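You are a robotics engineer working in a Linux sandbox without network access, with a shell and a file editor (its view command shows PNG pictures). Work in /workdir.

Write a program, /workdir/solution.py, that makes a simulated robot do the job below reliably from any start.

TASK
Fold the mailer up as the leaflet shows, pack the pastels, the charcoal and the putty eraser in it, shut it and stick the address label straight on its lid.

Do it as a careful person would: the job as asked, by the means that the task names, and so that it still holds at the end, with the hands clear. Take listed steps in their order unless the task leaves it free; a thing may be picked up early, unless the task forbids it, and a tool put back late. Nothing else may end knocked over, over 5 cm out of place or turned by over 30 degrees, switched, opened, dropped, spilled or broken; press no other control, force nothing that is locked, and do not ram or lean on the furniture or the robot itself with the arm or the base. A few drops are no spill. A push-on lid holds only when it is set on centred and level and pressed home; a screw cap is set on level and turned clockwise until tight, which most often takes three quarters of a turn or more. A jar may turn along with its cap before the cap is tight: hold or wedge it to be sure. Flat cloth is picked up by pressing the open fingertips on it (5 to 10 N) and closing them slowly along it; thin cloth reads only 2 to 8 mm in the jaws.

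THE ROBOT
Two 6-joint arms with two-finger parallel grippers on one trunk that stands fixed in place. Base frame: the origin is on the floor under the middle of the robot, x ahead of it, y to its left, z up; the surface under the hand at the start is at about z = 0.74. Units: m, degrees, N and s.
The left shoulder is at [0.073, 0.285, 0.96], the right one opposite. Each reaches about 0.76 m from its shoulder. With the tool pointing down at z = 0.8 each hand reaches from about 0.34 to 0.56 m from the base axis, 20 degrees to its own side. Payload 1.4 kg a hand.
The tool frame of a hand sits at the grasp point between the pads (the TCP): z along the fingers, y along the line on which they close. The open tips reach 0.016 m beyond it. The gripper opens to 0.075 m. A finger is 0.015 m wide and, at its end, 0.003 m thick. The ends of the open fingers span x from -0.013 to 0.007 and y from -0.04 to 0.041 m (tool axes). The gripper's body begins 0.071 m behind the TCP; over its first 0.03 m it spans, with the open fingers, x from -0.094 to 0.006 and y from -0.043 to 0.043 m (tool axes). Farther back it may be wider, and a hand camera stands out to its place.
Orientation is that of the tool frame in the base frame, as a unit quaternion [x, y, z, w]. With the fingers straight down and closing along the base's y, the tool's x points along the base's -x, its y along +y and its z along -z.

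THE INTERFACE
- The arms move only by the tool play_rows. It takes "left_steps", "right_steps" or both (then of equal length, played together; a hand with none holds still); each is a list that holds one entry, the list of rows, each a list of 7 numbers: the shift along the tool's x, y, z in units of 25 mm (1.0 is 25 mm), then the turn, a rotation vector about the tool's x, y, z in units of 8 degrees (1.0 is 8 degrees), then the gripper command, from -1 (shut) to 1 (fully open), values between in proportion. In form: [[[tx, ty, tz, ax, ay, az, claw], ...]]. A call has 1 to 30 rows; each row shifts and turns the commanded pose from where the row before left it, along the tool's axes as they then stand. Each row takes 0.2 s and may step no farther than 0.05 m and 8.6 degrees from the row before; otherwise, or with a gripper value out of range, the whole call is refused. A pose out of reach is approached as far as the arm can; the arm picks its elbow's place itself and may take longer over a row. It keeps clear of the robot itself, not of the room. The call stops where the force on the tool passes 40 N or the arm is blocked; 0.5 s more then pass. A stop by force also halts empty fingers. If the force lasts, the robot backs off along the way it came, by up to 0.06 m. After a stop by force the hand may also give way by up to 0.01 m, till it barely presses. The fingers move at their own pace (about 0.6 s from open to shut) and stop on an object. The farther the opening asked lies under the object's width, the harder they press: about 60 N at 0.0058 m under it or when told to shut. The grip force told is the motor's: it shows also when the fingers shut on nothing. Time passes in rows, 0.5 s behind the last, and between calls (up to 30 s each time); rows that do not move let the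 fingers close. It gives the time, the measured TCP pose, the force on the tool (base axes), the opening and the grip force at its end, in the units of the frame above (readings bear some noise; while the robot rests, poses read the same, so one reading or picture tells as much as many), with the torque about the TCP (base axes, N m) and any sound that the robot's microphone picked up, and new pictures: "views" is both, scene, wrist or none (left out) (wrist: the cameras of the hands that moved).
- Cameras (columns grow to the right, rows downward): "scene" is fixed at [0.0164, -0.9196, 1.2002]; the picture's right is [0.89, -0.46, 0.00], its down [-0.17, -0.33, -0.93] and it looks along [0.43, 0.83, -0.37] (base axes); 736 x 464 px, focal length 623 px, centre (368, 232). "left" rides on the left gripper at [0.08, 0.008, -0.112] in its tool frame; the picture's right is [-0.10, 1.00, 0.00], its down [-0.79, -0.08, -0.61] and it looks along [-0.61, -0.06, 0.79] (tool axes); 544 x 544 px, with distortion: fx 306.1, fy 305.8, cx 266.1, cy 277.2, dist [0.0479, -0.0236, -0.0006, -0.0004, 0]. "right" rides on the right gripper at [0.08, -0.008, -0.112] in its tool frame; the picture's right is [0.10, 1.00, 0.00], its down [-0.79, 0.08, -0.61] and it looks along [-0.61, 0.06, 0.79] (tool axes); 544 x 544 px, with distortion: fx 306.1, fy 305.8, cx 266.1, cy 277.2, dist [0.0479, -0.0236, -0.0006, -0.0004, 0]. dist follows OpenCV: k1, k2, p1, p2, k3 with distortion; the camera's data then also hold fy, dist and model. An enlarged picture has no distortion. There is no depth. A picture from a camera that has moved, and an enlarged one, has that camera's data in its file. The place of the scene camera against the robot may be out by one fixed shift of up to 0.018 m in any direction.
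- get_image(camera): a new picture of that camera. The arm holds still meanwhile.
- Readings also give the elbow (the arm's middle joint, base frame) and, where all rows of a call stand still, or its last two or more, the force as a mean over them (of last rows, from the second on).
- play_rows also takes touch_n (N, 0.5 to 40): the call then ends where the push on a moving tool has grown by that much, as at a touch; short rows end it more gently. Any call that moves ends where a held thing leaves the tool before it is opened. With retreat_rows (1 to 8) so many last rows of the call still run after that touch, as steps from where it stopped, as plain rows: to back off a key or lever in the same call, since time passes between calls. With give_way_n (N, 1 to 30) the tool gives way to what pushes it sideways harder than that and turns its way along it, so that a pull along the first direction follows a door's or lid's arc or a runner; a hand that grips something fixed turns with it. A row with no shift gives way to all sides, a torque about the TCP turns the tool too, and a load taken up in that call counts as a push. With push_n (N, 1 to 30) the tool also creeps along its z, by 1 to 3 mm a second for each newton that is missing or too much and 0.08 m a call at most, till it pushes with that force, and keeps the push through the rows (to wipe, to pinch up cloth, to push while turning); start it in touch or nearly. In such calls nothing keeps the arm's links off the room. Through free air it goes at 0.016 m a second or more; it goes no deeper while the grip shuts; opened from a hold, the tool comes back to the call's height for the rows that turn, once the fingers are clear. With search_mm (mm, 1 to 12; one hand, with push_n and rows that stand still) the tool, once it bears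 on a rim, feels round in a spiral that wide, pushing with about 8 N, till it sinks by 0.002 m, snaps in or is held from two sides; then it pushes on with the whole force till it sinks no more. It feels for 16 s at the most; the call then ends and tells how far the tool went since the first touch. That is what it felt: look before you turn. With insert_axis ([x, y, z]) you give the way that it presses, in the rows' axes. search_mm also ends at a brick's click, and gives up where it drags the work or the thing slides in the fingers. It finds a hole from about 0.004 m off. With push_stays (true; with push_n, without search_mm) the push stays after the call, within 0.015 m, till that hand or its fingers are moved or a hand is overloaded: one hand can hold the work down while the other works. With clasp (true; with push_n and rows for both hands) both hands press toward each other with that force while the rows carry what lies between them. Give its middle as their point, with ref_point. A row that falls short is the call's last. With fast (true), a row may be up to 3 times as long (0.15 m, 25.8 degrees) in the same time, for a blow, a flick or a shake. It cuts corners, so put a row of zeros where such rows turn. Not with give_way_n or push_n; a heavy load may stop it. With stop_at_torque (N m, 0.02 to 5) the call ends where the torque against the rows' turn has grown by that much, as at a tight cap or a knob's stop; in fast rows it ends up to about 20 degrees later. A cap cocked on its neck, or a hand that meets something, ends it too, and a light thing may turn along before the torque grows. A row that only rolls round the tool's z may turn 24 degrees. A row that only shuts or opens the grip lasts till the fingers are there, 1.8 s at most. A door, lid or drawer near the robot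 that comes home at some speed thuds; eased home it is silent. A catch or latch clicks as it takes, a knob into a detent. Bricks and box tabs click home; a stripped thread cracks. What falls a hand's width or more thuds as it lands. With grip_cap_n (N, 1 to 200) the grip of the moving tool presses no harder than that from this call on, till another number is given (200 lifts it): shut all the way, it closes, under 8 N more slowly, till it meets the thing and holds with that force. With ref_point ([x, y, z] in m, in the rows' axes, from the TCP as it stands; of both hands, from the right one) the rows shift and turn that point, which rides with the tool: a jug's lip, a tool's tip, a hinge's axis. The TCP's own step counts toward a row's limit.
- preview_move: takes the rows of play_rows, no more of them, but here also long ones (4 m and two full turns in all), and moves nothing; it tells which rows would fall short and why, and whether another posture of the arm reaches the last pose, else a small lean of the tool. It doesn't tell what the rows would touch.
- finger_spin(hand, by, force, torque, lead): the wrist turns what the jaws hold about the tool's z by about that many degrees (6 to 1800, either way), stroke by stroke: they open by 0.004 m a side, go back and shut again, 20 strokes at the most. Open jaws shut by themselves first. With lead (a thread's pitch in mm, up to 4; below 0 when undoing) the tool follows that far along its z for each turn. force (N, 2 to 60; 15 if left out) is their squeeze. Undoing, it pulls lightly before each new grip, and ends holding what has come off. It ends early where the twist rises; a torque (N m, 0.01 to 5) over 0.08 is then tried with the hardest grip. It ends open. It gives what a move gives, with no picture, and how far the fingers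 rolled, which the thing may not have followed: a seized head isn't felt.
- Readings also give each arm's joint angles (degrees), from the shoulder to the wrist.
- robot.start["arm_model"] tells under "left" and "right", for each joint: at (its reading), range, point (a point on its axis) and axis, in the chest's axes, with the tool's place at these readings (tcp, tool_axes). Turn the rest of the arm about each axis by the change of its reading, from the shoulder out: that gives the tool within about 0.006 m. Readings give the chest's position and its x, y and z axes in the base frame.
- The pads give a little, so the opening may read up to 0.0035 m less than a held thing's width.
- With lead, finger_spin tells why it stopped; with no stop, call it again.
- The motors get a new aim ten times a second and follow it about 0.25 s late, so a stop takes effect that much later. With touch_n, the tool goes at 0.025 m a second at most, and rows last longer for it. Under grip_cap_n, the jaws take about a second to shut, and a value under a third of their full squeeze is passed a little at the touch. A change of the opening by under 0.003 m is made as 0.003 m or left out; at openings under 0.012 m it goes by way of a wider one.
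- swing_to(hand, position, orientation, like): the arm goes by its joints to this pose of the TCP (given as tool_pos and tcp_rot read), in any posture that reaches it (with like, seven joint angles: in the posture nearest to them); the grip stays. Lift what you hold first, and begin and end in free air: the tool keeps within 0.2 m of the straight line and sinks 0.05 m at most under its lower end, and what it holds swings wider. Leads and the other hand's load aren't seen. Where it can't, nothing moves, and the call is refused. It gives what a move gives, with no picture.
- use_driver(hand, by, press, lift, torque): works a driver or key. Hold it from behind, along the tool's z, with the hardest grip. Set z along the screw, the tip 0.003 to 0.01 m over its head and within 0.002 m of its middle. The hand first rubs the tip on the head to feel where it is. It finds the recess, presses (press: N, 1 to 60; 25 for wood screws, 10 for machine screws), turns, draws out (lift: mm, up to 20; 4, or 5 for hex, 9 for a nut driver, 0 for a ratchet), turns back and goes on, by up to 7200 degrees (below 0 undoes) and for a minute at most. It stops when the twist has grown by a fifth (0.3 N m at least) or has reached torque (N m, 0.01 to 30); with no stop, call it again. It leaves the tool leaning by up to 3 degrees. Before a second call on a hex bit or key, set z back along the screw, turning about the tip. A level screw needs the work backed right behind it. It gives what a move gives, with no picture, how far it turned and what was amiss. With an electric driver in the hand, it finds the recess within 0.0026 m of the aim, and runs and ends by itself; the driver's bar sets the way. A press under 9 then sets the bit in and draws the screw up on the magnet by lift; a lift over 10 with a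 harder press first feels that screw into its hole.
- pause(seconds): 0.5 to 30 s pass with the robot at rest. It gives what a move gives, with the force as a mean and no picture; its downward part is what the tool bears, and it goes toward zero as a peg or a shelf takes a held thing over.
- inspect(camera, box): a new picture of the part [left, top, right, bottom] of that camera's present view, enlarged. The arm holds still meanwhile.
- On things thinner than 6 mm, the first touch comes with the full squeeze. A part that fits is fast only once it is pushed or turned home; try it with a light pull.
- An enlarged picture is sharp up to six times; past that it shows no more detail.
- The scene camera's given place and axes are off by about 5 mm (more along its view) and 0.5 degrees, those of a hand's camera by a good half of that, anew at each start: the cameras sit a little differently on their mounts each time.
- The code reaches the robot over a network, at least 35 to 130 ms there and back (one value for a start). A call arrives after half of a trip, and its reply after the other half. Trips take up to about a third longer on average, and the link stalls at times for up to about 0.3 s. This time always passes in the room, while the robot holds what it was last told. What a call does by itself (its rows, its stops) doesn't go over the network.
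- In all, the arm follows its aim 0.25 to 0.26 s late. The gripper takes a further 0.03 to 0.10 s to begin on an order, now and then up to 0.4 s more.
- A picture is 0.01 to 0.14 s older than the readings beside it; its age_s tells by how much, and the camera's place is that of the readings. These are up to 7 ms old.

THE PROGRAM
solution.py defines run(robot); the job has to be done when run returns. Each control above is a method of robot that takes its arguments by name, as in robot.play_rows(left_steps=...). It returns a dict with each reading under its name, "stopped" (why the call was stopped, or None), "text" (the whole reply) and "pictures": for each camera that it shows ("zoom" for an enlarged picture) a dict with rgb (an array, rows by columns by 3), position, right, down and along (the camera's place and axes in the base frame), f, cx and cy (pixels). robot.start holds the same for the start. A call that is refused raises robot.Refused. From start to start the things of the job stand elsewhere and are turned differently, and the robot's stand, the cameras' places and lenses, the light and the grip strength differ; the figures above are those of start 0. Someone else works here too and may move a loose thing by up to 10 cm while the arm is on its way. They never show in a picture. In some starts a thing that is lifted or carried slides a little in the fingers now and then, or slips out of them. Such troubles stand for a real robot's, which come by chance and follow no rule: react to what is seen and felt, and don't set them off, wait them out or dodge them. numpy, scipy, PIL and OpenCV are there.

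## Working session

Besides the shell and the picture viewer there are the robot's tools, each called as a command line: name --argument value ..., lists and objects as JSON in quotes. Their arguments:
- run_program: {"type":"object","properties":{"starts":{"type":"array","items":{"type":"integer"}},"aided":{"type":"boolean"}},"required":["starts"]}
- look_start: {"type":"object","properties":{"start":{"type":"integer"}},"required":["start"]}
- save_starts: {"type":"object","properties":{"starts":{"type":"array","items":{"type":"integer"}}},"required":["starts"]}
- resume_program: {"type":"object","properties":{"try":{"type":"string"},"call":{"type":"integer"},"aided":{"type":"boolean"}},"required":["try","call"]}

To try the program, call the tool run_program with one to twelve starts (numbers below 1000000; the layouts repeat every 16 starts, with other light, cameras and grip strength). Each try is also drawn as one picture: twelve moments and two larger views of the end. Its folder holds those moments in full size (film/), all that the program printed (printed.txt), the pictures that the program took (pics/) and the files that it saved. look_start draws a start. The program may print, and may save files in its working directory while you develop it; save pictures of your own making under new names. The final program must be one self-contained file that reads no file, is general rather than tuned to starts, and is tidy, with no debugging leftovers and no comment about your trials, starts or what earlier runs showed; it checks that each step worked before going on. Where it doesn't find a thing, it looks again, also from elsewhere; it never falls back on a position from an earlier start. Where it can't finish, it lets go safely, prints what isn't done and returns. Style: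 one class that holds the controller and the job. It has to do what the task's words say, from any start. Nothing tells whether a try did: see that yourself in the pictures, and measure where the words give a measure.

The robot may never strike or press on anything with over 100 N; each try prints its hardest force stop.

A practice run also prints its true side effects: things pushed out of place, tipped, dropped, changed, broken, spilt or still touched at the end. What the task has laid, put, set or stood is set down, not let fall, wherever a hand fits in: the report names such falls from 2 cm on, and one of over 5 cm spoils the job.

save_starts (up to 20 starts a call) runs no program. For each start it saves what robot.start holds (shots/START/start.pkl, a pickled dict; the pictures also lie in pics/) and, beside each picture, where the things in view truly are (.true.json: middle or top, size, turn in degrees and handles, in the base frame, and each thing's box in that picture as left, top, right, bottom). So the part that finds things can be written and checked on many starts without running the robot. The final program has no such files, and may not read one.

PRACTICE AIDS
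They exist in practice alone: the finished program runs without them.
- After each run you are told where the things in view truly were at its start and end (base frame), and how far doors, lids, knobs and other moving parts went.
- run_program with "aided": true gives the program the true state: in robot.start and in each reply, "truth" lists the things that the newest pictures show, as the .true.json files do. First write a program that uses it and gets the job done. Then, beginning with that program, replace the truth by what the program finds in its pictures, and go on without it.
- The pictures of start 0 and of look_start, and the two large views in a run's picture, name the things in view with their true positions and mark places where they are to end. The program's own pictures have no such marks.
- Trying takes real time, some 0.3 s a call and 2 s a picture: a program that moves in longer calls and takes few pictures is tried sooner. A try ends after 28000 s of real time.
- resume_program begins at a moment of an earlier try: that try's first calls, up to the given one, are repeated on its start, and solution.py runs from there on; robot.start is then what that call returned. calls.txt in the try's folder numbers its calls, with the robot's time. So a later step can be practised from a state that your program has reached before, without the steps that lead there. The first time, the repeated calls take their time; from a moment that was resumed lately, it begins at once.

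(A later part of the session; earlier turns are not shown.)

```bash
cd /workdir && cat dev/geo.py
```

```text
from types import SimpleNamespace

import cv2
import numpy as np
from scipy.spatial.transform import Rotation

HANDS = ("left", "right")
OTHER = {"left": "right", "right": "left"}
SIDE = {"left": -1, "right": 1}
TABLE = 0.74
CARD = 0.003
TIP = 0.016
MM = 0.001


# ---------------------------------------------------------------- geometry

def turn(axis, degrees):
    return cv2.Rodrigues(np.array(axis, float) * np.radians(degrees))[0]


def rx(degrees):
    return turn((1, 0, 0), degrees)


def ry(degrees):
    return turn((0, 1, 0), degrees)


def rz(degrees):
    return turn((0, 0, 1), degrees)


def pose(p=(0, 0, 0), R=np.eye(3)):
    T = np.eye(4)
    T[:3, :3], T[:3, 3] = R, p
    return T


def inv(T):
    return pose(-T[:3, :3].T @ T[:3, 3], T[:3, :3].T)


def apply(T, points):
    return np.asarray(points, float) @ T[:3, :3].T + T[:3, 3]


def twist(v):
    return pose(v[:3], cv2.Rodrigues(np.array(v[3:6], float))[0])


def untwist(T):
    return np.r_[T[:3, 3], Rotation.from_matrix(T[:3, :3]).as_rotvec()]


def unit(v):
    v = np.asarray(v, float)
    return v / (np.linalg.norm(v, axis=-1, keepdims=True) + 1e-12)


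def flat_pose(x, y, yaw, z=TABLE):
    return pose((x, y, z), rz(yaw))


def yaw_of(T):
    return np.degrees(np.arctan2(T[1, 0], T[0, 0]))


def down(camera):
    """Tool orientation with the fingers straight down and the camera's side toward that azimuth."""
    return rz(camera) @ np.diag([1.0, -1.0, -1.0])


def aim(along, camera):
    z = unit(along)
    x = unit(np.asarray(camera, float) - z * (z @ camera))
    return np.column_stack([x, np.cross(z, x), z])


def hand_at(point, R, local=(0, 0, TIP)):
    """Tool pose that puts the tool's point `local` on `point`."""
    return pose(np.asarray(point, float) - R @ np.asarray(local, float), R)


def blend(A, B, u):
    w = Rotation.from_matrix(A[:3, :3].T @ B[:3, :3]).as_rotvec()
    return pose(A[:3, 3] + u * (B[:3, 3] - A[:3, 3]), A[:3, :3] @ cv2.Rodrigues(w * u)[0])


def shifted(T, by):
    return pose(T[:3, 3] + by, T[:3, :3])


def inside(polygon, points):
    a, b = polygon, np.roll(polygon, -1, 0)
    x, y = points[:, :1], points[:, 1:2]
    crossing = (b[:, 0] - a[:, 0]) * (y - a[:, 1]) / (b[:, 1] - a[:, 1] + 1e-12) + a[:, 0]
    return (((a[:, 1] > y) != (b[:, 1] > y)) & (x < crossing)).sum(1) % 2 == 1


def outline(polygon, step):
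    """Points along an anticlockwise polygon, with their outward normals."""
    points, normals = [], []
    for a, b in zip(polygon, np.roll(polygon, -1, 0)):
        length, along = np.linalg.norm(b - a), unit(b - a)
        n = int(round((length - 2 * MM) / step))
        for i in range(n):
            points.append(a + along * (MM + (length - 2 * MM) * (i + 0.5) / n))
            normals.append((along[1], -along[0]))
    return np.array(points), np.array(normals)


# ---------------------------------------------------------------- the mailer
# Its frame lies on the table under the middle of its floor: y toward the lid,
# x to the right as seen from the front wall. A crease angle is 0 when flat.

def build_panels():
    def mirrored(half):
        return half + [(-x, y) for x, y in half[::-1]]

    ear = [(95, 61.5), (145.5, 61.5), (149.1, 65), (149.1, 111.6), (123.5, 125.6), (95, 127.3)]
    wing = [(87.1, 131.5), (97, 133.5), (107, 137.3), (117, 143.8), (127, 152.6), (137.8, 165.2),
            (148.2, 180.2), (148.2, 215.7), (87.1, 237)]
    inner = [(176, -56), (244, -53.2), (244, -42), (245, -41), (245, -21), (244, -20)]
    parts = {
        "base": (None, (0, 0), (1, 0), mirrored([(98.3, -59), (98.3, 59)])),
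        "front": ("base", (0, -59), (-1, 0),
                  mirrored([(0, -118), (8, -121.3), (11.2, -129.3), (95, -129.3), (95, -59)])[:-1]),
        "back": ("base", (0, 59), (1, 0), mirrored([(95, 59), (95, 129), (87.3, 129), (87.3, 130.1)])),
        "lid": ("back", (0, 130.1), (1, 0), mirrored([(87.3, 130.1), (87.3, 244.3)])),
        "tuck": ("lid", (0, 244.3), (1, 0),
                 mirrored([(82.2, 244.3), (82.1, 287), (79.6, 297.2), (73.2, 304.4), (66, 307.7), (58, 308.4)])),
    }
    for side, tag in ((1, "R"), (-1, "L")):
        for name, parent, x, shape in (
                ("fear", "front", 95, [(x, -y) for x, y in ear]),
                ("bear", "back", 95, ear),
                ("outer", "base", 98.3, [(98.3, -60.2), (169.3, -60.2), (169.3, 60.2), (98.3, 60.2)]),
                ("top", "outer" + tag, 169.3, [(169.3, -56.2), (176, -56), (176, 56), (169.3, 56.2)]),
                ("inner", "top" + tag, 176, inner + [(x, -y) for x, y in inner[::-1]]),
                ("wing", "lid", 87.1, wing)):
            parts[name + tag] = (parent, (side * x, 0), (0, -side), [(side * u, v) for u, v in shape])
    panels = {}
    for name, (parent, pivot, axis, shape) in parts.items():
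        shape = np.array(shape, float) * MM
        if cv2.contourArea(shape.astype("f4"), oriented=True) < 0:
            shape = shape[::-1]
        on_crease = shape[np.abs((shape - np.array(pivot) * MM) @ (axis[1], axis[0])) < MM / 10] @ axis
        panels[name] = SimpleNamespace(parent=parent, shape=shape, axis=np.array([*axis, 0.0]),
                                       stiffness=0.058 * np.ptp(on_crease) if parent else 0,
                                       pivot=np.array([pivot[0] * MM, pivot[1] * MM, CARD / 2]))
    return panels


PANELS = build_panels()
SLOTS = [np.array([(sx * x, sy * y) for x, y in ((89, 18.7), (93.6, 18.7), (93.6, 42.9), (89, 42.9))][::-sx * sy]) * MM
         for sx in (1, -1) for sy in (1, -1)]


def panel_poses(angles):
    poses = {"base": np.eye(4)}
    for name, panel in PANELS.items():
        if panel.parent:
            R = turn(panel.axis, angles.get(name, 0.0))
            poses[name] = poses[panel.parent] @ pose(panel.pivot - R @ panel.pivot, R)
    return poses


def crease_moment(name, angle, rest=0.0):
    """What it takes (N m) to bend a crease from where it rests to this angle."""
    give = angle - rest
    return PANELS[name].stiffness * np.sign(give) * min(abs(give), max(20, abs(angle) / 2))


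def grip_on(panel, point, along, camera):
    """A pinch on a panel's faces: the fingertips' place (mm), their way and the camera's side, on the flat blank."""
    return SimpleNamespace(panel=panel, pose=pose((point[0] * MM, point[1] * MM, CARD / 2),
                                                  aim((*along, 0), (*camera, 0))))


def blank_edges():
    """Points on the rim of the flat blank and of its slots, with tangents and outward directions."""
    points, normals = [], []
    for panel in PANELS.values():
        p, n = outline(panel.shape, 5 * MM)
        free = ~np.any([inside(other.shape, p + n * d * MM) for other in PANELS.values() for d in (0.5, 5)], 0)
        points.append(p[free])
        normals.append(n[free])
    for slot in SLOTS:
        p, n = outline(slot, 2.5 * MM)
        points.append(p)
        normals.append(n)
    p, n = np.vstack(points), np.vstack(normals)
    zero = np.zeros(len(p))
    return np.c_[p, zero + CARD], np.c_[-n[:, 1], n[:, 0], zero], np.c_[n, zero]


BLANK = blank_edges()


# ---------------------------------------------------------------- the hand

MOUNTS = {hand: pose((0.0795, 0.0072 * s, -0.1125), Rotation.from_matrix(np.transpose(
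    [(-0.098 * s, 0.995, 0), (-0.787, -0.0775 * s, -0.612), (-0.609, -0.06 * s, 0.791)])).as_matrix())
    for hand, s in (("left", 1), ("right", -1))}
FINGER_HULLS = [np.array(hull) * MM for hull in (
    [(7, 0, 16), (7, 2, 16), (-7.5, 0, 16), (7, 6, -13), (-35, 0, -25), (7, 0, -30)],
    [(7, 6, -13), (7, 0, -13), (-35, 0, -25), (7, 26, -62), (7, 27, -82), (7, 0, -82), (-92, 0, -62), (-92, 25, -72)])]
PALM_HULL = np.array([(x, y, z) for x in (7, -70) for y in (-47, 47) for z in (-74, -125)]) * MM
WRIST_HULLS = [np.array([(x, y, z) for x in xs for y in (-w, w) for z in zs]) * MM
               for xs, w, zs in (((-80, -10), 35, (-125, -205)), ((-10, 104), 20, (-107, -139)))]
BALL = unit([(x, y, z) for x in (-1, 0, 1) for y in (-1, 0, 1) for z in (-1, 0, 1)]) * 50 * MM


def hand_hulls(gap):
    return [(hull + (0, gap / 2, 0)) * (1, s, 1) for hull in FINGER_HULLS for s in (1, -1)] + [PALM_HULL]


def finger_ribs():
    """Points along the edges of the shut fingers' lower half."""
    ribs = [[(7, 2, 16), (7, 6, -13), (7, 16, -42)], [(-7.5, 2, 16), (-20, 5, -13), (-48, 12, -42)],
            [(-7.5, 0, 16), (-27, 0, -13), (-52, 0, -42)]]
    points = np.vstack([np.linspace(a, b, 20) for rib in ribs for a, b in zip(rib, rib[1:])])
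    return np.vstack([points, points * (1, -1, 1)]) * MM - (0, 0, TIP)


RIBS = finger_ribs()


def finger_edges(gap):
    """Points on the fingers' outline as the hand's camera sees it, with tangents and outward directions."""
    runs = [((7, 2.15, 8), (7, 4.95, -8), (0, 1, 0), 6), ((7, 8.15, -20), (7, 20.6, -50), (0, 1, 0), 6),
            ((4.3, 0.9, 15.5), (4.3, 1.1, 15.5), (0, 0, 1), 3)]
    if gap > 0.05:
        runs.append(((-12.9, 0, 8), (-35.2, 0, -25), (-1, 0, 0), 6))
    rows = [np.array([(a + u * np.subtract(b, a)) * MM + (0, gap / 2, 0), unit(np.subtract(b, a)), out]) * (1, s, 1)
            for s in (1, -1) for a, b, out, n in runs for u in np.linspace(0, 1, n)]
    return tuple(np.transpose(rows, (1, 0, 2)))


# ---------------------------------------------------------------- pictures

def make_view(picture):
    """A picture without distortion and colour cast, with the channels that the finders use."""
    K = np.array([[picture["f"], 0, picture["cx"]], [0, picture.get("fy", picture["f"]), picture["cy"]], [0, 0, 1.0]])
    rgb = np.array(picture["rgb"])
    valid = np.full(rgb.shape[:2], 255, "u1")
    if "dist" in picture:
        rgb, valid = (cv2.undistort(im, K, np.array(picture["dist"], float)) for im in (rgb, valid))
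    valid = cv2.erode((valid > 250).astype("u1"), np.ones((5, 5), "u1"), borderValue=0)
    soft = cv2.GaussianBlur(rgb.astype("f4"), (0, 0), 1.5).reshape(-1, 3)
    pale = soft[(np.ptp(soft, axis=1) < 0.3 * soft.max(1)) & (soft.max(1) > 25)]
    pale = pale[pale[:, 1] >= np.median(pale[:, 1])] if len(pale) > 100 else np.ones((1, 3))
    colour = (rgb / np.median(pale / pale[:, 1:2], 0)).astype("f4")
    chroma = colour[..., 1:].mean(2) - colour[..., 0]
    teal = cv2.GaussianBlur(chroma, (0, 0), 1) / (cv2.GaussianBlur(colour[..., 1], (0, 0), 1) + 12)
    axes = Rotation.from_matrix(np.column_stack([picture[k] for k in ("right", "down", "along")]))
    return SimpleNamespace(K=K, colour=colour, chroma=chroma, teal=teal, grey=colour.mean(2), valid=valid,
                           T=pose(picture["position"], axes.as_matrix()))


def project(view, points):
    return points[:, :2] / np.maximum(points[:, 2:], 1e-3) * view.K[[0, 1], [0, 1]] + view.K[:2, 2]


def sample(image, pixels):
    pixels = np.asarray(pixels, "f4")
    if not len(pixels):
        return np.zeros(pixels.shape[:-1] + image.shape[2:], "f4")
    u, v = (pixels[..., i].reshape(len(pixels), -1) for i in (0, 1))
    return cv2.remap(image.astype("f4"), u, v, cv2.INTER_LINEAR).reshape(pixels.shape[:-1] + image.shape[2:])


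def hide(view, hulls, margin):
    """Marks what these convex bodies (camera frame) cover as not to be used."""
    mask = np.zeros_like(view.valid)
    for hull in hulls:
        hull = hull[hull[:, 2] > 0.015]
        if len(hull) > 2:
            cv2.fillConvexPoly(mask, cv2.convexHull(project(view, hull).astype("i4")), 1)
    view.valid = view.valid & (1 - cv2.dilate(mask, np.ones((2 * margin + 1,) * 2, "u1")))


def edge_pixels(view, T, edges):
    """Pixels of 3-D edge points (T: their frame in the camera's) and the outward normals there."""
    points, tangents, outward = edges
    pixels = project(view, apply(T, points))
    along = project(view, apply(T, points + MM * tangents)) - pixels
    normals = unit(np.c_[along[:, 1], -along[:, 0]])
    side = ((project(view, apply(T, points + MM * outward)) - pixels) * normals).sum(1)
    return pixels, normals * np.where(side < 0, -1, 1)[:, None]


def find_steps(image, pixels, normals, reach, sign):
    """Offset along each normal to the best rise (sign 1), fall (-1) or either (0), and its strength."""
    k = np.arange(-reach - 2, reach + 2.01, 0.5)
    line = pixels[:, None] + k[None, :, None] * normals[:, None]
    across = np.c_[-normals[:, 1], normals[:, 0]][:, None]
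    profile = sum(sample(image, line + o * across) for o in (-1.2, 0, 1.2)) / 3
    kernel = np.array([[-1, -2, -2.5, -1.7, 0, 1.7, 2.5, 2, 1]], "f4") / 7.2
    slope, k = cv2.filter2D(profile, -1, kernel)[:, 3:-3], k[3:-3]
    slope = slope * sign if sign else np.abs(slope)
    mid = slope[:, 1:-1]
    score = np.where((mid >= slope[:, :-2]) & (mid >= slope[:, 2:]), mid * np.exp(-0.5 * (k[1:-1] / reach) ** 2), 0)
    i, rows = score.argmax(1) + 1, np.arange(len(pixels))
    a, b, c = slope[rows, i - 1], slope[rows, i], slope[rows, i + 1]
    return k[i] + np.clip(0.25 * (a - c) / (a - 2 * b + c - 1e-9), -0.25, 0.25), np.where(score.max(1) > 0, b, 0)


def solve(residual, x, prior, spread, scale, sigma=None, rounds=3):
    """Robust least squares with a Gaussian prior; returns the values, their information and the residuals."""
    for _ in range(rounds):
        r = residual(x)
        J = np.column_stack([(residual(x + d) - r) / 1e-3 for d in np.diag(spread * 1e-3)])
        w = 1 / (1 + (r / scale) ** 2) ** 2 / (sigma or 0.6 * scale) ** 2
        H = J.T @ (J * w[:, None]) + np.eye(len(x))
        x = x - spread * np.linalg.solve(H, J.T @ (w * r) + (x - prior) / spread)
    return x, H / np.outer(spread, spread), residual(x)


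def table_map(view, z, xs, ys):
    """Pixels of a grid of places at height z."""
    gx, gy = np.meshgrid(xs, ys)
    points = apply(inv(view.T), np.stack([gx, gy, np.full_like(gx, z)], -1).reshape(-1, 3))
    pixels = project(view, points)
    pixels[points[:, 2] < 0.02] = -9
    return pixels.reshape(*gx.shape, 2)


def find_blank(view):
    """Rough place of the flat blank, and the share of it that the picture confirms."""
    cell = 4 * MM
    xs, ys = np.arange(-0.2, 1.0, cell), np.arange(-0.65, 0.7, cell)
    pixels = table_map(view, TABLE + CARD, xs, ys)
    votes = (np.where(sample(view.teal, pixels) > 0.25, 1, -1) * (sample(view.valid, pixels) > 0.9)).astype("f4")
    found = []
    for yaw in range(-165, -14, 3):
        stencil = np.zeros((170, 170), "u1")
        for panel in PANELS.values():
            corners = panel.shape @ rz(yaw)[:2, :2].T / cell + 85
            cv2.fillPoly(stencil, [np.round(corners * 16).astype("i4")], 1, shift=4)
        _, best, _, (i, j) = cv2.minMaxLoc(cv2.matchTemplate(votes, stencil.astype("f4"), cv2.TM_CCORR))
        found.append((best / stencil.sum(), xs[i + 85], ys[j + 85], yaw))
    share, x, y, yaw = max(found)
    return flat_pose(x, y, yaw), share


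def fit_blank(view, mailer):
    """The flat blank's pose in the camera's frame, its information, and the share of its rim that fits."""
    T0, x = inv(view.T) @ mailer, np.zeros(6)
    spread = np.array([0.02] * 3 + [0.06] * 3)
    for reach in (25, 18, 12, 8, 5, 3, 2, 2):
        T = twist(x) @ T0
        pixels, normals = edge_pixels(view, T, BLANK)
        shown = (apply(T, BLANK[0])[:, 2] > 0.03) & (sample(view.valid, pixels) > 0.99)
        offset, strength = find_steps(view.chroma, pixels, normals, reach, -1)
        goal = pixels + (offset[:, None] + 0.3) * normals
        use = shown & (strength > 5) & (sample(view.valid, goal) > 0.99) & (sample(view.teal, goal - 3 * normals) > 0.2)
        if use.sum() < 60:
            return T, None, 0.0
        x, H, r = solve(lambda x: ((project(view, apply(twist(x) @ T0, BLANK[0][use])) - goal[use]) * normals[use]).sum(1),
                        x, np.zeros(6), spread, reach * (0.4 if reach > 4 else 0.3))
    return twist(x) @ T0, H, (np.abs(r) < 1).sum() / shown.sum()


def fit_mount(hand, views):
    """Where the camera sits on the hand, from the outline of the fingers in its pictures."""
    x, spread = np.zeros(6), np.array([1.6 * MM, 1.6 * MM, 3 * MM, 0.004, 0.004, 0.004])
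    for reach in (10, 6, 3, 2):
        marks = []
        for view in views:
            edges = finger_edges(view.gap)
            pixels, normals = edge_pixels(view, inv(MOUNTS[hand] @ twist(x)), edges)
            offset, strength = find_steps(view.grey, pixels, normals, reach, 1)
            use = strength > 6
            marks.append((edges[0][use], (pixels + offset[:, None] * normals)[use], normals[use]))
        points, goal, normals = (np.vstack(part) for part in zip(*marks))
        x = solve(lambda x: ((project(views[0], apply(inv(MOUNTS[hand] @ twist(x)), points)) - goal) * normals).sum(1),
                  x, np.zeros(6), spread, reach * 0.4)[0]
    return MOUNTS[hand] @ twist(x)


# ---------------------------------------------------------------- the arms

JOINTS = [0, 1, 3, 4, 5, 6]
# An arm's errors: joint offsets, sag per N m of weight (joints 2 to 4), shift and tilt of its foot, shift of its hand.
ERROR_MEAN = np.r_[np.zeros(6), 0, 0.3, 0.38, np.zeros(9)]
ERROR_SPREAD = np.r_[0.8, 0.8, 1.5, 2.5, 2.5, 2.5, 0.04, 0.08, 0.2, [4 * MM] * 3, [0.005] * 3, [0.7 * MM] * 3]
PLAY = np.array([0.11, 0.05, 0, 0, 0.05, 0.05])
STIFFNESS = np.array([250, 300, 300, 18, 13, 11])


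def make_chain(model, chest):
    axes = unit(np.array(model["axis"])[JOINTS])
    cross = [np.cross(np.eye(3), a) for a in axes]
    return SimpleNamespace(at=np.array(model["at"])[JOINTS], limits=np.array(model["range"])[JOINTS], axes=axes,
                           points=np.array(model["point"])[JOINTS] + chest, cross=[(K, K @ K) for K in cross],
                           tool=pose(model["tcp"] + chest, Rotation.from_matrix(np.transpose(model["tool_axes"])).as_matrix()))


def forward(chain, q):
    """The tool's pose, and a point on each joint's axis with that axis."""
    R, t, points, axes = np.eye(3), np.zeros(3), [], []
    for angle, point, axis, (K, KK) in zip(np.radians(q - chain.at), chain.points, chain.axes, chain.cross):
        points.append(R @ point + t)
        axes.append(R @ axis)
        R = R + R @ (np.sin(angle) * K + (1 - np.cos(angle)) * KK)
        t = points[-1] - R @ point
    return pose(t, R) @ chain.tool, np.array(points), np.array(axes)


def true_forward(chain, errors, q):
    T, P, A = forward(chain, q)
    masses = np.array([0.9, 0.46, 0.4, 0.7, 1.3])
    places = np.array([(P[2] + P[3]) / 2, (P[3] + P[4]) / 2, P[5], apply(T, (-0.04, 0, -0.1)), (P[1] + P[2]) / 2])
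    bent = q + errors[:6]
    for j, part in ((1, slice(0, 5)), (2, slice(0, 4)), (3, slice(1, 4))):
        arm = masses[part] @ (places[part] - P[j])
        bent[j] -= errors[5 + j] * 9.81 * (A[j, 0] * arm[1] - A[j, 1] * arm[0])
    foot = pose(chain.points[0])
    return foot @ twist(errors[9:15]) @ inv(foot) @ forward(chain, bent)[0] @ pose(errors[15:18])


def any_inverse(chain, errors, goal):
    """As `inverse`, from postures that point the arm at the goal."""
    reach = goal[:3, 3] - 0.2 * goal[:3, 2] - chain.points[0]
    swing = chain.axes[0, 2] * np.degrees(np.arctan2(reach[1], reach[0]))
    for roll in (0, -90, 90):
        q, margin = inverse(chain, errors, goal, (swing, 20, 95, 60, 90, roll))
        if margin > 0:
            break
    return q, margin


def inverse(chain, errors, goal, q):
    """Joint readings that bring the hand to `goal`, and how many degrees they stay within the joints' ends."""
    q = np.array(q, float)
    for _ in range(25):
        T = true_forward(chain, errors, q)
        miss = np.r_[goal[:3, 3] - T[:3, 3], 0.2 * cv2.Rodrigues(goal[:3, :3] @ T[:3, :3].T)[0].ravel()]
        if np.linalg.norm(miss) < 5e-5:
            return q, min((q - chain.limits[:, 0]).min(), (chain.limits[:, 1] - q).min())
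        T, P, A = forward(chain, q)
        J = np.vstack([np.cross(A, T[:3, 3] - P).T, 0.2 * A.T])
        step = np.degrees(np.linalg.solve(J.T @ J + 1e-5 * np.eye(6), J.T @ miss))
        q += step * min(1, 25 / np.abs(step).max())
        q[2] = max(q[2], 1)
    return q, -99
```

```bash
cd /workdir && cat dev/ctl.py
```

```text
# ---------------------------------------------------------------- the job

PARKED = np.array([-8, 4, 101, 73, 90, -8.0])
SURVEY = np.array([(0, 21, 103, 67, 51, -8), (27, -18, 144, -1, 81, 26), (72, 7, 120, 52, 134, -43),
                   (57, 53, 52, 76, 104, -74), (63, 38, 62, 78, 130, 66)], float)
POINT = np.array([0, 0, TIP])
UP = np.array([0, 0, 1.0])
LID_GRIP = {h: grip_on("lid", (s * 92, 160), (-s * 0.7, -0.7), (s, 0)) for h, s in SIDE.items()}


class Unfinished(Exception):
    pass


class Job:
    def __init__(self, robot):
        self.robot = robot
        self.reply = robot.start
        chest = np.array(robot.start["chest position"])
        self.chain = {h: make_chain(robot.start["arm_model"][h], chest) for h in HANDS}
        self.errors = {h: ERROR_MEAN.copy() for h in HANDS}
        self.mount = dict(MOUNTS)
        self.heading = {h: np.zeros(6) for h in HANDS}
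        self.claw = {h: 1.0 for h in HANDS}
        self.command, self.aimed, self.goal = {}, {}, {}
        for h in HANDS:
            self.resync(h)
        self.mailer = self.carrier = None
        self.angles = {}

    # ------------------------------------------------------------ readings

    def joints(self, h):
        return np.array(self.reply[h + "_joint angles"])[JOINTS]

    def read_pose(self, h):
        return pose(self.reply[h + "_tool_pos"], Rotation.from_quat(self.reply[h + "_tcp_rot"]).as_matrix())

    def gap(self, h):
        return self.reply[h + "_finger_gap"]

    def force(self, h):
        return np.array(self.reply[h + "_wrist_force"])

    def hand(self, h):
        """Where the hand truly is."""
        q, chain = self.joints(h), self.chain[h]
        return self.read_pose(h) @ inv(forward(chain, q)[0]) @ self.posed(h, q - PLAY * self.heading[h])

    def posed(self, h, q):
        return true_forward(self.chain[h], self.errors[h], q)

    def tip(self, h, local=POINT):
        """A point of the hand in the mailer's frame, in millimetres."""
        return apply(inv(self.mailer) @ self.hand(h), local) / MM

    def take(self, reply):
        before = {h: self.joints(h) for h in HANDS}
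        self.reply = reply
        for h in HANDS:
            moved = self.joints(h) - before[h]
            self.heading[h] = np.clip(self.heading[h] + moved / 0.15 * (np.abs(moved) > 0.15), -1, 1)
        if self.carrier:
            h, grip = self.carrier
            T = self.hand(h) @ grip
            self.mailer = flat_pose(T[0, 3], T[1, 3], yaw_of(T))

    def attach(self, h):
        """From now on the mailer is taken to move with this hand."""
        self.carrier = h, inv(self.hand(h)) @ self.mailer

    def resync(self, h):
        self.command[h], self.aimed[h], self.goal[h] = self.read_pose(h), self.joints(h), self.hand(h)

    # ------------------------------------------------------------ motion

    def at(self, point, R, local=POINT):
        """The hand's pose with its point `local` on `point` (mm) and turned by R, both in the mailer's frame."""
        return self.mailer @ hand_at(np.array(point, float) * MM, R, local)

    def posture(self, h, goal):
        q, margin = any_inverse(self.chain[h], self.errors[h], goal)
        if margin < 0.5:
            raise Unfinished(f"the {h} hand can't reach {np.round(goal[:3, 3], 3)}: {np.round(q)}")
        return q

    def pressing(self, h, point, R, force, local=POINT, moment=(0, 0, 0)):
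        """As `at`, but so far beyond that the soft joints push there with `force` and twist with `moment`."""
        q = self.posture(h, self.at(point, R, local))
        T, points, axes = forward(self.chain[h], q)
        M = self.mailer[:3, :3]
        torque = np.cross(axes, apply(T, local) - points) @ M @ force + axes @ M @ moment
        return self.posed(h, q + np.degrees(torque / STIFFNESS))

    def move(self, paths, speed=0.15, rest=0, jaws=None, **options):
        """Takes each hand through its poses, in step with the other; `jaws` is the opening (mm), or one for each pose."""
        paths = {h: [p] if isinstance(p, np.ndarray) else list(p) for h, p in paths.items()}
        legs = max(map(len, paths.values()))
        paths = {h: [self.goal[h]] + p + p[-1:] * (legs - len(p)) for h, p in paths.items()}
        goals, marks = {h: [] for h in paths}, []
        for i in range(legs):
            steps = [untwist(inv(p[i]) @ p[i + 1]) for p in paths.values()]
            n = max(max(np.linalg.norm(s[:3]) / (0.2 * speed), np.degrees(np.linalg.norm(s[3:])) / 7.5) for s in steps)
            n = max(1, int(np.ceil(n - 1e-6)))
            marks.append(n + (marks[-1] if marks else -1))
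            for h, p in paths.items():
                goals[h] += [blend(p[i], p[i + 1], k / n) for k in range(1, n)] + [p[i + 1]]
        plans = {h: self.plan(h, g + g[-1:] * rest) for h, g in goals.items()}
        rows = {}
        for h, (steps, self.command[h], self.aimed[h]) in plans.items():
            claws = self.claw[h] if jaws is None else np.clip(np.divide(jaws, 37.5) - 1, -1, 1)
            claws = np.interp(range(len(steps)), marks, np.broadcast_to(claws, legs))
            self.goal[h], self.claw[h] = goals[h][-1], float(claws[-1])
            rows[h] = [np.r_[s[:3] / 0.025, np.degrees(s[3:]) / 8, claw].tolist() for s, claw in zip(steps, claws)]
        for i in range(0, len(steps), 30):
            self.take(self.robot.play_rows(**{h + "_steps": [r[i:i + 30]] for h, r in rows.items()}, **options))
            if self.reply["stopped"] or "out of reach" in self.reply["text"]:
                for h in HANDS if "measured one" in self.reply["text"] else rows:
                    self.resync(h)
                return False
        return True

    def plan(self, h, goals):
        command, q, steps = self.command[h], self.aimed[h], []
        for goal in goals:
            q, margin = inverse(self.chain[h], self.errors[h], goal, q)
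            if margin < 0.3:
                raise Unfinished(f"the {h} hand can't reach {np.round(goal[:3, 3], 3)}: {np.round(q)}")
            T = forward(self.chain[h], q)[0]
            steps.append(untwist(inv(command) @ T))
            command = T
        return steps, command, q

    def glide(self, goals, **options):
        """Takes each hand by its joints to a pose or a posture."""
        ends = {h: g if g.ndim == 1 else self.posture(h, g) for h, g in goals.items()}
        n = max(int(np.abs(q - self.aimed[h]).max() / 4.5) + 1 for h, q in ends.items())
        return self.move({h: [self.posed(h, k) for k in np.linspace(self.aimed[h], q, n + 1)[1:]]
                          for h, q in ends.items()}, speed=0.24, **options)

    def jaws(self, h, opening, **options):
        self.move({h: self.goal[h]}, jaws=opening, **options)

    def rise(self, *hands, height=0.94):
        self.move({h: shifted(self.goal[h], (0, 0, max(0.0, height - self.goal[h][2, 3]))) for h in hands})

    def park(self, *hands):
        self.glide({h: PARKED for h in hands})

    def settle(self, h, goal, within=1.0 * MM, tries=3, local=POINT):
        """Shifts the command until the fingertips rest at `goal`."""
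        for _ in range(tries):
            miss = apply(goal, local) - apply(self.hand(h), local)
            if np.linalg.norm(miss) < within:
                break
            self.move({h: shifted(self.goal[h], miss)}, rest=1)

    # ------------------------------------------------------------ seeing

    def look(self, h):
        view = make_view(self.robot.get_image(camera=h)["pictures"][h])
        view.hand, view.gap, view.q = h, self.gap(h), self.joints(h) - PLAY * self.heading[h]
        view.slip = view.T @ inv(MOUNTS[h]) @ inv(forward(self.chain[h], self.joints(h))[0])
        view.T = view.slip @ self.posed(h, view.q) @ self.mount[h]
        hide(view, [apply(inv(self.mount[h]), hull) for hull in hand_hulls(view.gap)], 6)
        g = OTHER[h]
        joints = forward(self.chain[g], self.joints(g))[1]
        links = [(self.hand(g), hull) for hull in hand_hulls(self.gap(g)) + WRIST_HULLS]
        links += [(np.eye(4), np.vstack([joints[i] + BALL, joints[i + 1] + BALL])) for i in (2, 3)]
        hide(view, [apply(inv(view.T) @ T, hull) for T, hull in links], 8)
        return view

    def facing(self, eye, target):
        """The hand's pose that shows `target` from `eye` (mm) in the part of the picture that the fingers leave free."""
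        R = aim(np.subtract(target, eye), -UP) @ ry(15)
        return self.at(eye, R, MOUNTS["left"][:3, 3] * (1, 0, 1))

    def overlook(self, h):
        """Brings the hand's camera to where it sees the whole mailer."""
        self.glide({h: self.facing((SIDE[h] * 120, -150, 315), (0, 20, 45))}, jaws=75, rest=2)

    def locate(self, h, **doubt):
        """Learns the mailer's place and shape from the hand's camera; the named creases may stand anywhere in a range."""
        view = self.look(h)
        fit = fit_mailer(view, self.mailer, self.angles, doubt, [name for name, angle in self.angles.items() if abs(angle) > 3])
        self.seen(view, fit, doubt)
        if fit and fit.share > 0.5:
            self.mailer, self.angles = fit.mailer, fit.angles
            if self.carrier:
                self.attach(self.carrier[0])
            return fit

    def survey(self):
        """Looks at the flat blank from many postures to learn where it and the hands truly are."""
        views = []
        self.rise(*HANDS)
        self.park(*HANDS)
        for h in HANDS:
            for i, q in enumerate(SURVEY):
                self.glide({h: q}, jaws=0 if i == 3 else 75, rest=2)
                view = self.look(h)
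                view.blank, view.information, share = fit_blank(view, find_blank(view)[0])
                log(h, i, 'fit %.2f' % share)
                if share > 0.7:
                    views.append(view)
            self.park(h)
        log('res', self.calibrate(views))

    def calibrate(self, views):
        """Fits the arms' errors and the blank's place to the pictures of the flat blank."""
        n = len(ERROR_MEAN)
        for h in HANDS:
            self.mount[h] = fit_mount(h, [v for v in views if v.hand == h])
        noise = np.diag(np.array([0.4 * MM] * 3 + [0.002] * 3) ** 2)
        roots = [np.linalg.inv(np.linalg.cholesky(9 * np.linalg.inv(v.information) + noise)) for v in views]

        def residual(x):
            parts = []
            for v, root in zip(views, roots):
                errors = x[:n] if v.hand == "left" else x[n:2 * n]
                camera = v.slip @ true_forward(self.chain[v.hand], errors, v.q) @ self.mount[v.hand]
                parts.append(root @ untwist(inv(camera) @ flat_pose(*x[-3:]) @ inv(v.blank)))
            return np.concatenate(parts)

        seen = views[-1].T @ views[-1].blank
        place = [seen[0, 3], seen[1, 3], yaw_of(seen)]
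        x = prior = np.r_[ERROR_MEAN, ERROR_MEAN, place]
        spread = np.r_[ERROR_SPREAD, ERROR_SPREAD, 0.1, 0.1, 20]
        for scale in (200, 20, 4):
            x, _, r = solve(residual, x, prior, spread, scale, sigma=1, rounds=2)
        self.errors, self.mailer = {"left": x[:n], "right": x[n:2 * n]}, flat_pose(*x[-3:])
        for h in HANDS:
            self.goal[h] = self.posed(h, self.aimed[h])
        log('prior', np.round(((x - prior) / spread)[:-3], 1))
        return np.abs(r).reshape(-1, 6).max(1)
```

```bash
cd /workdir && cat dev/fold.py
```

```text
    # ------------------------------------------------------------ ways to handle card

    def crease(self, name):
        """A crease's frame (mm) in the mailer's: x along it, y toward its flap when flat, z to the inner side."""
        panel = PANELS[name]
        frame = panel_poses(self.angles)[panel.parent] @ pose(
            panel.pivot, np.column_stack([panel.axis, np.cross(UP, panel.axis), UP]))
        return pose(frame[:3, 3] / MM, frame[:3, :3])

    def hover(self, h, point, R, height=110, **options):
        self.glide({h: self.at((point[0], point[1], height), R)}, **options)

    def hold(self, h, point, R, force=22, height=110):
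        """Pins the mailer to the table with the shut fingertips."""
        self.hover(h, point, R, height, jaws=0)
        self.move({h: self.at((*point, 10), R)}, rest=1)
        self.move({h: [self.at((*point, 2), R), self.pressing(h, (*point, 3), R, (0, 0, -force))]}, speed=0.04)
        self.pin = np.array([*point, 3.0])
        self.note(h, 'hold')

    def lift_off(self, *hands, height=110):
        """Takes the load off the hands, then lifts them straight up."""
        rests = {h: self.hand(h) for h in hands}
        self.move({h: [shifted(T, (0, 0, 5 * MM)), shifted(T, (0, 0, TABLE + height * MM - apply(T, POINT)[2]))]
                   for h, T in rests.items()})

    def toward_pin(self, point, force, most=0.6):
        """The force, with its level part turned toward the finger that holds the mailer so that this won't spin."""
        level, way = force * (1, 1, 0), unit((self.pin - point) * (1, 1, 0))
        side = np.cross(UP, level)
        return force + side * np.clip(way @ side / max(way @ level, 1e-6), -most, most)

    def drag(self, goal):
        """Slides the flat blank to `goal` under a fingertip of each hand."""
        spots = {h: np.array([SIDE[h] * 130, -20, 3.0]) for h in HANDS}
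        R = {h: ry(SIDE[h] * 10) @ rx(5) @ down(-90) for h in HANDS}
        self.glide({h: self.at(spots[h] + (0, 0, 100), R[h]) for h in HANDS}, jaws=0)
        self.move({h: self.at(spots[h] + (0, 0, 7), R[h]) for h in HANDS}, rest=1)
        self.move({h: self.pressing(h, spots[h], R[h], (0, 0, -9)) for h in HANDS}, speed=0.04)
        start, paths, touch = self.mailer, {h: [] for h in HANDS}, {h: self.tip(h) * MM for h in HANDS}
        for u in np.linspace(0, 1, 6):
            self.mailer = blend(start, goal, u)
            for h in HANDS:
                way = (apply(goal, spots[h] * MM) - apply(start, spots[h] * MM)) @ self.mailer[:3, :3]
                pull = 6 * way / max(np.linalg.norm(way), 10 * MM)
                paths[h].append(self.pressing(h, spots[h], R[h], pull + (0, 0, -9)))
        self.move(paths, speed=0.08, rest=1)
        for _ in range(5):
            miss = {h: (apply(goal, touch[h]) - apply(self.hand(h), POINT)) * (1, 1, 0) for h in HANDS}
            if max(map(np.linalg.norm, miss.values())) < 3 * MM:
                break
            self.move({h: shifted(self.goal[h], miss[h]) for h in HANDS}, speed=0.05)
        self.lift_off(*HANDS)

    def pry(self, h, name, along, edge, upright, rise, clear=3.0, squeeze=12, press=26, shove=8):
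        """Lifts a flat flap with one hand: a fingertip pins the card at the crease, the other squeezes the flap's
        cut edge, and the hand rolls about the first."""
        C, gap = self.crease(name), min(edge + 5, 74)
        axis, out = C[:3, 0], C[:3, 1]
        side = np.sign(upright[:, 1] @ out)
        corner = -0.007 * np.sign(upright[2, 0]) * (abs(upright[2, 0]) > 0.1)
        outer, R = np.array([corner, side * gap / 2 * MM, TIP]), turn(axis, -3) @ upright
        foot = apply(C, (along, edge + clear, -1.5))
        self.glide({h: self.at(foot + 100 * UP, rx(15) @ R, outer)}, jaws=gap)
        self.move({h: self.at(foot + 30 * UP, R, outer)}, rest=2)
        self.locate(h)
        over = self.at(foot + 7 * UP, R, outer)
        self.move({h: over}, rest=1)
        self.settle(h, over, local=outer)
        self.note(h, 'over', outer)
        middle = outer * (1, 0, 1)
        spot = apply(inv(self.mailer) @ self.goal[h], middle) / MM * (1, 1, 0) + 1.5 * UP
        self.move({h: [self.at(spot, R, middle), self.pressing(h, spot, R, -press * UP, middle)]}, speed=0.03)
        self.note(h, 'down', outer)
        self.move({h: self.pressing(h, spot, R, -press * UP - shove * out, middle)}, jaws=gap - 18, grip_cap_n=squeeze, rest=6)
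        inner = np.array([corner, -side * self.gap(h) / 2, TIP])
        pin = self.tip(h, inner) * (1, 1, 0) + 3 * UP
        self.note(h, 'pinned', inner)
        angles = np.linspace(0, rise, 7)[1:]
        self.turning({h: [self.pressing(h, pin, turn(axis, angle) @ R, -press * UP, inner,
                                        crease_moment(name, angle) * axis) for angle in angles]},
                     [{name: angle} for angle in angles], speed=0.06)
        self.note(h, 'pried', inner)
        self.dwell(h, 'held', 8)
        self.angles[name] = 13

    def hook(self, h, name, along, edge, upright, end, depth=12):
        """Hooks the shut fingers behind the edge of a flap that stands a little up, and pulls it up to `end`."""
        C, begin = self.crease(name), self.angles[name]
        axis, out = C[:3, 0], C[:3, 1]

        def behind(angle, off=0.0):
            roll = turn(axis, np.interp(angle, (begin, 40, 100), (0, 3, 55)))
            point = apply(C @ pose(R=rx(angle)), (along, edge, -1.5)) + roll @ ((3.5 + off) * out - depth * UP)
            return point + UP * max(0, 3 - point[2]), roll @ upright

        point, R = behind(begin, 2)
        self.hover(h, point, R, height=70, jaws=0)
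        self.move({h: self.at(point + 35 * UP, R)}, rest=2)
        self.locate(h, **{name: (0, 40)})
        begin = self.angles[name]
        point, R = behind(begin, 2)
        self.move({h: self.at(point + 20 * UP, R)}, rest=1)
        self.settle(h, self.at(point + 20 * UP, R))
        self.move({h: self.at(point, R)}, speed=0.05, rest=1)
        self.note(h, 'behind')
        angles, path = np.linspace(begin, end, 11), []
        for angle in angles:
            point, R = behind(angle)
            pull = max(crease_moment(name, angle, begin) / (edge * MM), 2)
            force = C[:3, :3] @ rx(angle) @ (0, -pull * np.interp(angle, (70, 100), (1, 2)), pull)
            path.append(self.pressing(h, point, R, self.toward_pin(point, force, np.interp(angle, (70, 100), (0.6, 0)))))
        self.turning({h: path}, [{name: angle} for angle in angles], speed=0.06)
        self.note(h, 'hooked')
        return np.linalg.norm(apply(self.goal[h], POINT) - apply(self.hand(h), POINT)) > 20 * MM

    def turning(self, paths, states, **options):
        """Moves the hands while the creases pass through these states."""
        self.move(paths, **options)
        self.angles.update(states[-1])

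    def withdraw(self, h, opening, by=50):
        """Unloads the hand, opens it and draws it back along its fingers."""
        T = self.hand(h)
        self.move({h: T @ pose((0, 0, -2 * MM))}, jaws=opening, grip_cap_n=200, rest=2)
        self.move({h: T @ pose((0, 0, -by * MM))})

    def fold(self, h, name, along, edge, upright, end, leans=(0, 20)):
        """Gets under a flap that stands a little up and carries it round to the angle `end`."""
        C = self.crease(name)
        out = C[:3, 1]
        self.hover(h, apply(C, (along, edge + 10, 0)), turn(C[:3, 0], -leans[0]) @ upright, jaws=0, rest=2)
        self.locate(h, **{name: (0, 60)})
        begin = self.angles[name]
        depth = min(15.0, edge * np.sin(np.radians(begin)) - 2)
        path, angles = [], np.linspace(begin, end, int((end - begin) / 9) + 2)
        for angle in angles:
            flap = C @ pose(R=rx(angle))
            R = turn(C[:3, 0], -np.interp(angle, (begin, 70), leans)) @ upright
            slant = np.radians(max(80 - angle, 0))
            point = apply(flap, (along, edge - depth * np.cos(slant), -3.5 - depth * np.sin(slant)))
            force = flap[:3, :3] @ (0, -2, crease_moment(name, angle, begin) / ((edge - depth / 2) * MM))
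            path.append(self.pressing(h, point, R, self.toward_pin(point, force)))
            if angle == begin:
                self.move({h: [self.at(point + 13 * out + 15 * UP, R), self.at(point + 11 * out, R)]})
        self.turning({h: path}, [{name: angle} for angle in angles], speed=0.08)
        self.dwell(h, 'folded')
        back = [apply(C @ pose(R=rx(angle)), (along, reach, -3.5)) for angle, reach in
                ((end - 20, edge - depth + 3), (end - 45, edge), (end - 65, edge + 25))]
        self.turning({h: [self.at(point, R) for point in back]},
                     [{name: angle} for angle in (end - 20, end - 45, 0.6 * end)], speed=0.1)
        self.note(h, 'let go')

    def dwell(self, h, tag, seconds=20):
        self.note(h, tag)
        self.take(self.robot.pause(seconds=seconds))
        self.note(h, tag)

    def held(self, grip, **angles):
        """The hand's pose in the mailer's frame (mm) when it has `grip` and the creases stand at `angles`."""
        T = panel_poses({**self.angles, **angles})[grip.panel] @ grip.pose
        return T[:3, 3] / MM, T[:3, :3]

    def pinch(self, h, grip, opening=45, offset=(0, 0, 0), **angles):
        """Comes down along a flap and takes it by its faces."""
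        point, R = self.held(grip, **angles)
        self.glide({h: self.at(point + offset - 100 * R[:, 2], R)}, jaws=opening)
        self.move({h: self.at(point + offset, R)}, rest=1)
        self.note(h, 'astride')
        self.turning({h: [self.at(point, R)]}, [angles], jaws=0, speed=0.04, rest=3)
        self.note(h, 'pinched')

    def against(self, name, angle, spot, R, off=0.0):
        """Where the shut fingertips are when they lie against a flap's outer face at `spot` of the flat blank."""
        P = panel_poses({**self.angles, name: angle})[name]
        ribs = RIBS @ R.T @ P[:3, :3] + np.array([*spot, 0]) * MM
        over = inside(PANELS[name].shape, ribs[:, :2])
        return apply(P, (spot[0] * MM, spot[1] * MM, -ribs[over, 2].max() - off * MM)) / MM, P[:3, 2]

    def push_round(self, h, name, spot, turned, end, way_in):
        """Pushes a flap that stands in the air round its crease and holds it there till the fold has set."""
        rest, C = self.angles.get(name, 0), self.crease(name)
        radius = np.linalg.norm(np.cross(np.array([*spot, 1.5]) * MM - PANELS[name].pivot, PANELS[name].axis))
        start = self.against(name, rest, spot, turned(rest), off=8)[0]
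        self.glide({h: self.at(start + way_in, turned(rest))}, jaws=0)
        self.move({h: self.at(start, turned(rest))}, rest=1)
        self.note(h, 'behind')
        angles, path = np.linspace(rest, end, int((end - rest) / 10) + 2), []
        for angle in angles:
            point, normal = self.against(name, angle, spot, turned(angle))
            path.append(self.pressing(h, point, turned(angle), normal * crease_moment(name, angle, rest) / radius))
        self.turning({h: path}, [{name: angle} for angle in angles], speed=0.08)
        for _ in range(3):
            miss = (point - self.tip(h)) @ normal
            self.note(h, 'miss %.0f' % miss)
            if miss < 2:
                break
            self.move({h: shifted(self.goal[h], self.mailer[:3, :3] @ normal * min(1.5 * miss, 12) * MM)}, speed=0.05)
        self.dwell(h, 'bent')
        angles = np.linspace(end, 0.6 * end - 15, 6)[1:]
        self.turning({h: [self.at(self.against(name, angle, spot, turned(angle))[0], turned(angle)) for angle in angles]},
                     [{name: max(angle, 0.6 * end)} for angle in angles])
        self.move({h: self.goal[h] @ pose((0, 0, -50 * MM))})
        self.note(h, 'let go')

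    def clamp(self, h, press=18):
        """Holds the mailer by its front wall and presses it to the table."""
        s = SIDE[h]
        grip = grip_on("front", (s * 45, -105), (-s * 0.42, 0.91), (s, 0))
        self.pinch(h, grip, offset=self.held(grip)[0] - self.held(grip, front=89)[0], front=89)
        self.mailer = self.home
        self.move({h: self.at(*self.held(grip))}, speed=0.06, rest=1)
        self.move({h: self.pressing(h, *self.held(grip), -press * UP)}, speed=0.04)
        self.attach(h)
        self.note(h, 'clamped')

    def unclamp(self, h, park=True):
        self.carrier = None
        self.withdraw(h, 40, by=60)
        if park:
            self.park(h)

    def leave(self, h, height=150):
        self.lift_off(h, height=height)
        self.park(h)

    # ------------------------------------------------------------ the steps

    def lift_front(self, h):
        s = SIDE[h]
        self.pry(h, "front", -s * 40, 70.3, ry(s * 25) @ down(90 - 90 * s), 41, squeeze=9, shove=0)
        self.withdraw(h, 75, by=25)
        self.glide({h: self.at((s * 60, -90, 130), down(90 - 90 * s))})
        self.park(h)

    def back_wall(self, h):
        """One hand pulls the wall upright by its ear; the other then takes the lid by a wing and bends the wall over."""
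        g, s = OTHER[h], SIDE[h]
        self.pry(h, "back", s * 108, 67.6, down(90 - 90 * s), 38)
        self.withdraw(h, 75, by=45)
        self.hook(h, "back", s * 116, 67, ry(s * 25) @ down(90 - 90 * s), 104)
        self.unclamp(g, park=False)
        self.angles["back"] = begin = 98
        self.note(h, 'alone')
        self.pinch(g, LID_GRIP[g], 75)
        self.move({g: self.propping(g, begin, 0, 50, 12), h: self.hand(h) @ pose((0, 0, -3 * MM))}, speed=0.05)
        self.move({h: self.goal[h] @ pose((0, 0, -40 * MM))})
        self.leave(h, 170)
        self.note(g, 'has it')
        states = np.linspace((begin, 0), (139, -30), 6)[1:]
        self.turning({g: [self.propping(g, a, b, 0.55 * a, 14) for a, b in states]},
                     [{"back": a, "lid": b} for a, b in states], speed=0.06)
        self.dwell(g, 'bent')
        states = np.linspace((139, -30), (88, -8), 6)[1:]
        self.turning({g: [self.propping(g, a, b, 84, 10) for a, b in states]},
                     [{"back": a, "lid": b} for a, b in states], speed=0.06, rest=2)
        self.note(g, 'propped')

    def propping(self, h, back, lid, rest, weight):
        """The pose in which a hand that pinches the lid holds the back wall at an angle and presses it to the table."""
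        point, R = self.held(LID_GRIP[h], back=back, lid=lid)
        wall, hinge = crease_moment("back", back, rest), crease_moment("lid", lid)
        arm = rx(back) @ (0, 0.0711, 0)
        force = np.array([0, (-weight * arm[1] - wall + hinge) / arm[2], -weight])
        moment = np.array([hinge, 0, 0]) - np.cross(point * MM - arm - (point[0] * MM, 0.059, 0), force)
        return self.pressing(h, point, R, force, moment=moment)

    def true_up(self, h, **doubt):
        """Looks at the back wall, which the other hand holds, and has that hand set it upright."""
        g = OTHER[h]
        for _ in range(4):
            self.side_view(h, back=(50, 115), lid=(-40, 30), **doubt)
            miss = self.angles["back"] - 88.5
            if abs(miss) < 2.5:
                break
            self.move({g: shifted(self.goal[g], self.mailer[:3, 1] * np.clip(miss, -12, 12) * MM)}, speed=0.04)

    def front_wall(self, h):
        g, s = OTHER[h], SIDE[h]
        self.hold(g, (-s * 42, 24), rx(5) @ ry(-s * 38) @ down(90 + 90 * s), height=110)
        self.fold(h, "front", -s * 32, 70.3, ry(s * 30) @ down(90 - 90 * s), 153)
        self.leave(h, 130)
        self.leave(g, 130)

    def side_view(self, h, **doubt):
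        self.glide({h: self.facing((SIDE[h] * 260, -110, 270), (SIDE[h] * 90, 0, 35))}, rest=2)
        return self.locate(h, **doubt)

    def front_ear(self, h):
        s, name = SIDE[h], "fear" + h[0].upper()
        self.side_view(h, **{name: (-50, 110)})
        self.push_round(h, name, (s * 135, -85), lambda angle: rx(np.interp(angle, (0, 120), (10, 0)))
                        @ ry(s * 35) @ down(-90 + 35 * s), 143, (s * 40, 0, 60))
        self.lift_off(h, height=120)
        self.side_view(h, **{name: (-50, 110)})
        self.park(h)

    def back_ear(self, h):
        s, name = SIDE[h], "bear" + h[0].upper()
        self.true_up(h, **{name: (-50, 110)})
        self.push_round(h, name, (s * 136, 76), lambda angle: rx(np.interp(angle, (20, 120), (12, 28)))
                        @ ry(s * np.interp(angle, (40, 120), (50, 30))) @ down(-90), 146, (s * 45, -10, 30))
        self.lift_off(h, height=120)
        self.true_up(h, **{name: (-50, 110)})
        self.park(h)

    def side_wall(self, h):
        """Pries the inner wall's end up, rolls the side over the ears and pinches it home."""
        s, tag = SIDE[h], h[0].upper()
        names, y = [part + tag for part in ("outer", "top", "inner")], -8
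        self.pry(h, names[2], -s * y, 68, rx(20) @ down(-90), 35)
        self.withdraw(h, 75, by=30)
        self.hover(h, (s * 235, y), rx(20) @ down(-90), height=100, jaws=0, rest=2)
        self.locate(h, **{names[2]: (0, 40)})
        begin = self.angles[names[2]]
        #            outer top inner, fingertip from the wall's end, lean, least opening
        stages = np.array([(0, 0, begin, min(15, 1.18 * begin - 2), 0, 0), (30, 8, 18, 18, 3, 0), (50, 18, 22, 24, 12, 0),
                           (62, 35, 35, 28, 22, 30), (68, 50, 50, 26, 25, 70), (82, 52, 52, 24, 25, 0),
                           (88, 60, 60, 22, 12, 0), (90, 72, 72, 17, 0, 0), (90, 84, 84, 15, 0, 0)])
        steps = np.linspace(0, len(stages) - 1, 3 * len(stages) - 2)
        path, states, gaps = [], [], []
        for step, (*angles, depth, lean, gap) in zip(steps, np.transpose([np.interp(steps, range(len(stages)), k) for k in stages.T])):
            states.append(dict(zip(names, angles)))
            poses, R = panel_poses(states[-1]), rx(20) @ ry(s * lean) @ down(-90)
            slant = np.radians(max(80 - sum(angles), 0))
            thick = np.interp(sum(angles), (120, 200), (2, 0))
            point = apply(poses[names[2]], np.array([s * (244 - depth * np.cos(slant)), y, -thick - depth * np.sin(slant)]) * MM)
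            force = poses[names[2]][:3, :3] @ (-2 * s * (step < 1.5), 0, max(crease_moment(names[2], angles[2], begin), 0.04) / ((68 - depth) * MM))
            across = R[:, 1] * np.sign(R[0, 1] * s)
            if step > 4:
                wall = poses[names[0]]
                touch = -apply(inv(wall), point)[2] / (across @ wall[:3, 2]) / MM
                gap = max(touch, gap)
                lever = np.cross(point - PANELS[names[0]].pivot, force) @ PANELS[names[0]].axis
                force = force + wall[:3, 2] * (crease_moment(names[0], angles[0]) - lever) / 0.055 * (gap == touch)
            local = np.array([0, -np.sign(R[0, 1] * s) * gap / 2 * MM, TIP])
            path.append(self.pressing(h, point / MM, R, force, local))
            gaps.append(gap)
            if step == 0:
                self.move({h: [self.at(point / MM + (s * 9, 0, 40), R), self.at(point / MM + (s * 7, 0, 0), R)]}, grip_cap_n=200)
                self.note(h, 'behind')
        for i in range(0, len(path), 3):
            self.turning({h: path[i:i + 3]}, states[i:i + 3], jaws=gaps[i:i + 3], speed=0.07)
            self.note(h, 'roll %d' % (i // 3), np.array([0, -np.sign(R[0, 1] * s) * self.gap(h) / 2, TIP]))
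        self.turning({h: [self.at((s * 95, y, 20), R)]}, [dict.fromkeys(names, 90)], jaws=0, speed=0.03, rest=4)
        self.note(h, 'squeezed')
        self.withdraw(h, 30, by=80)
        self.note(h, 'let go')
        self.side_view(h)
        self.park(h)
```

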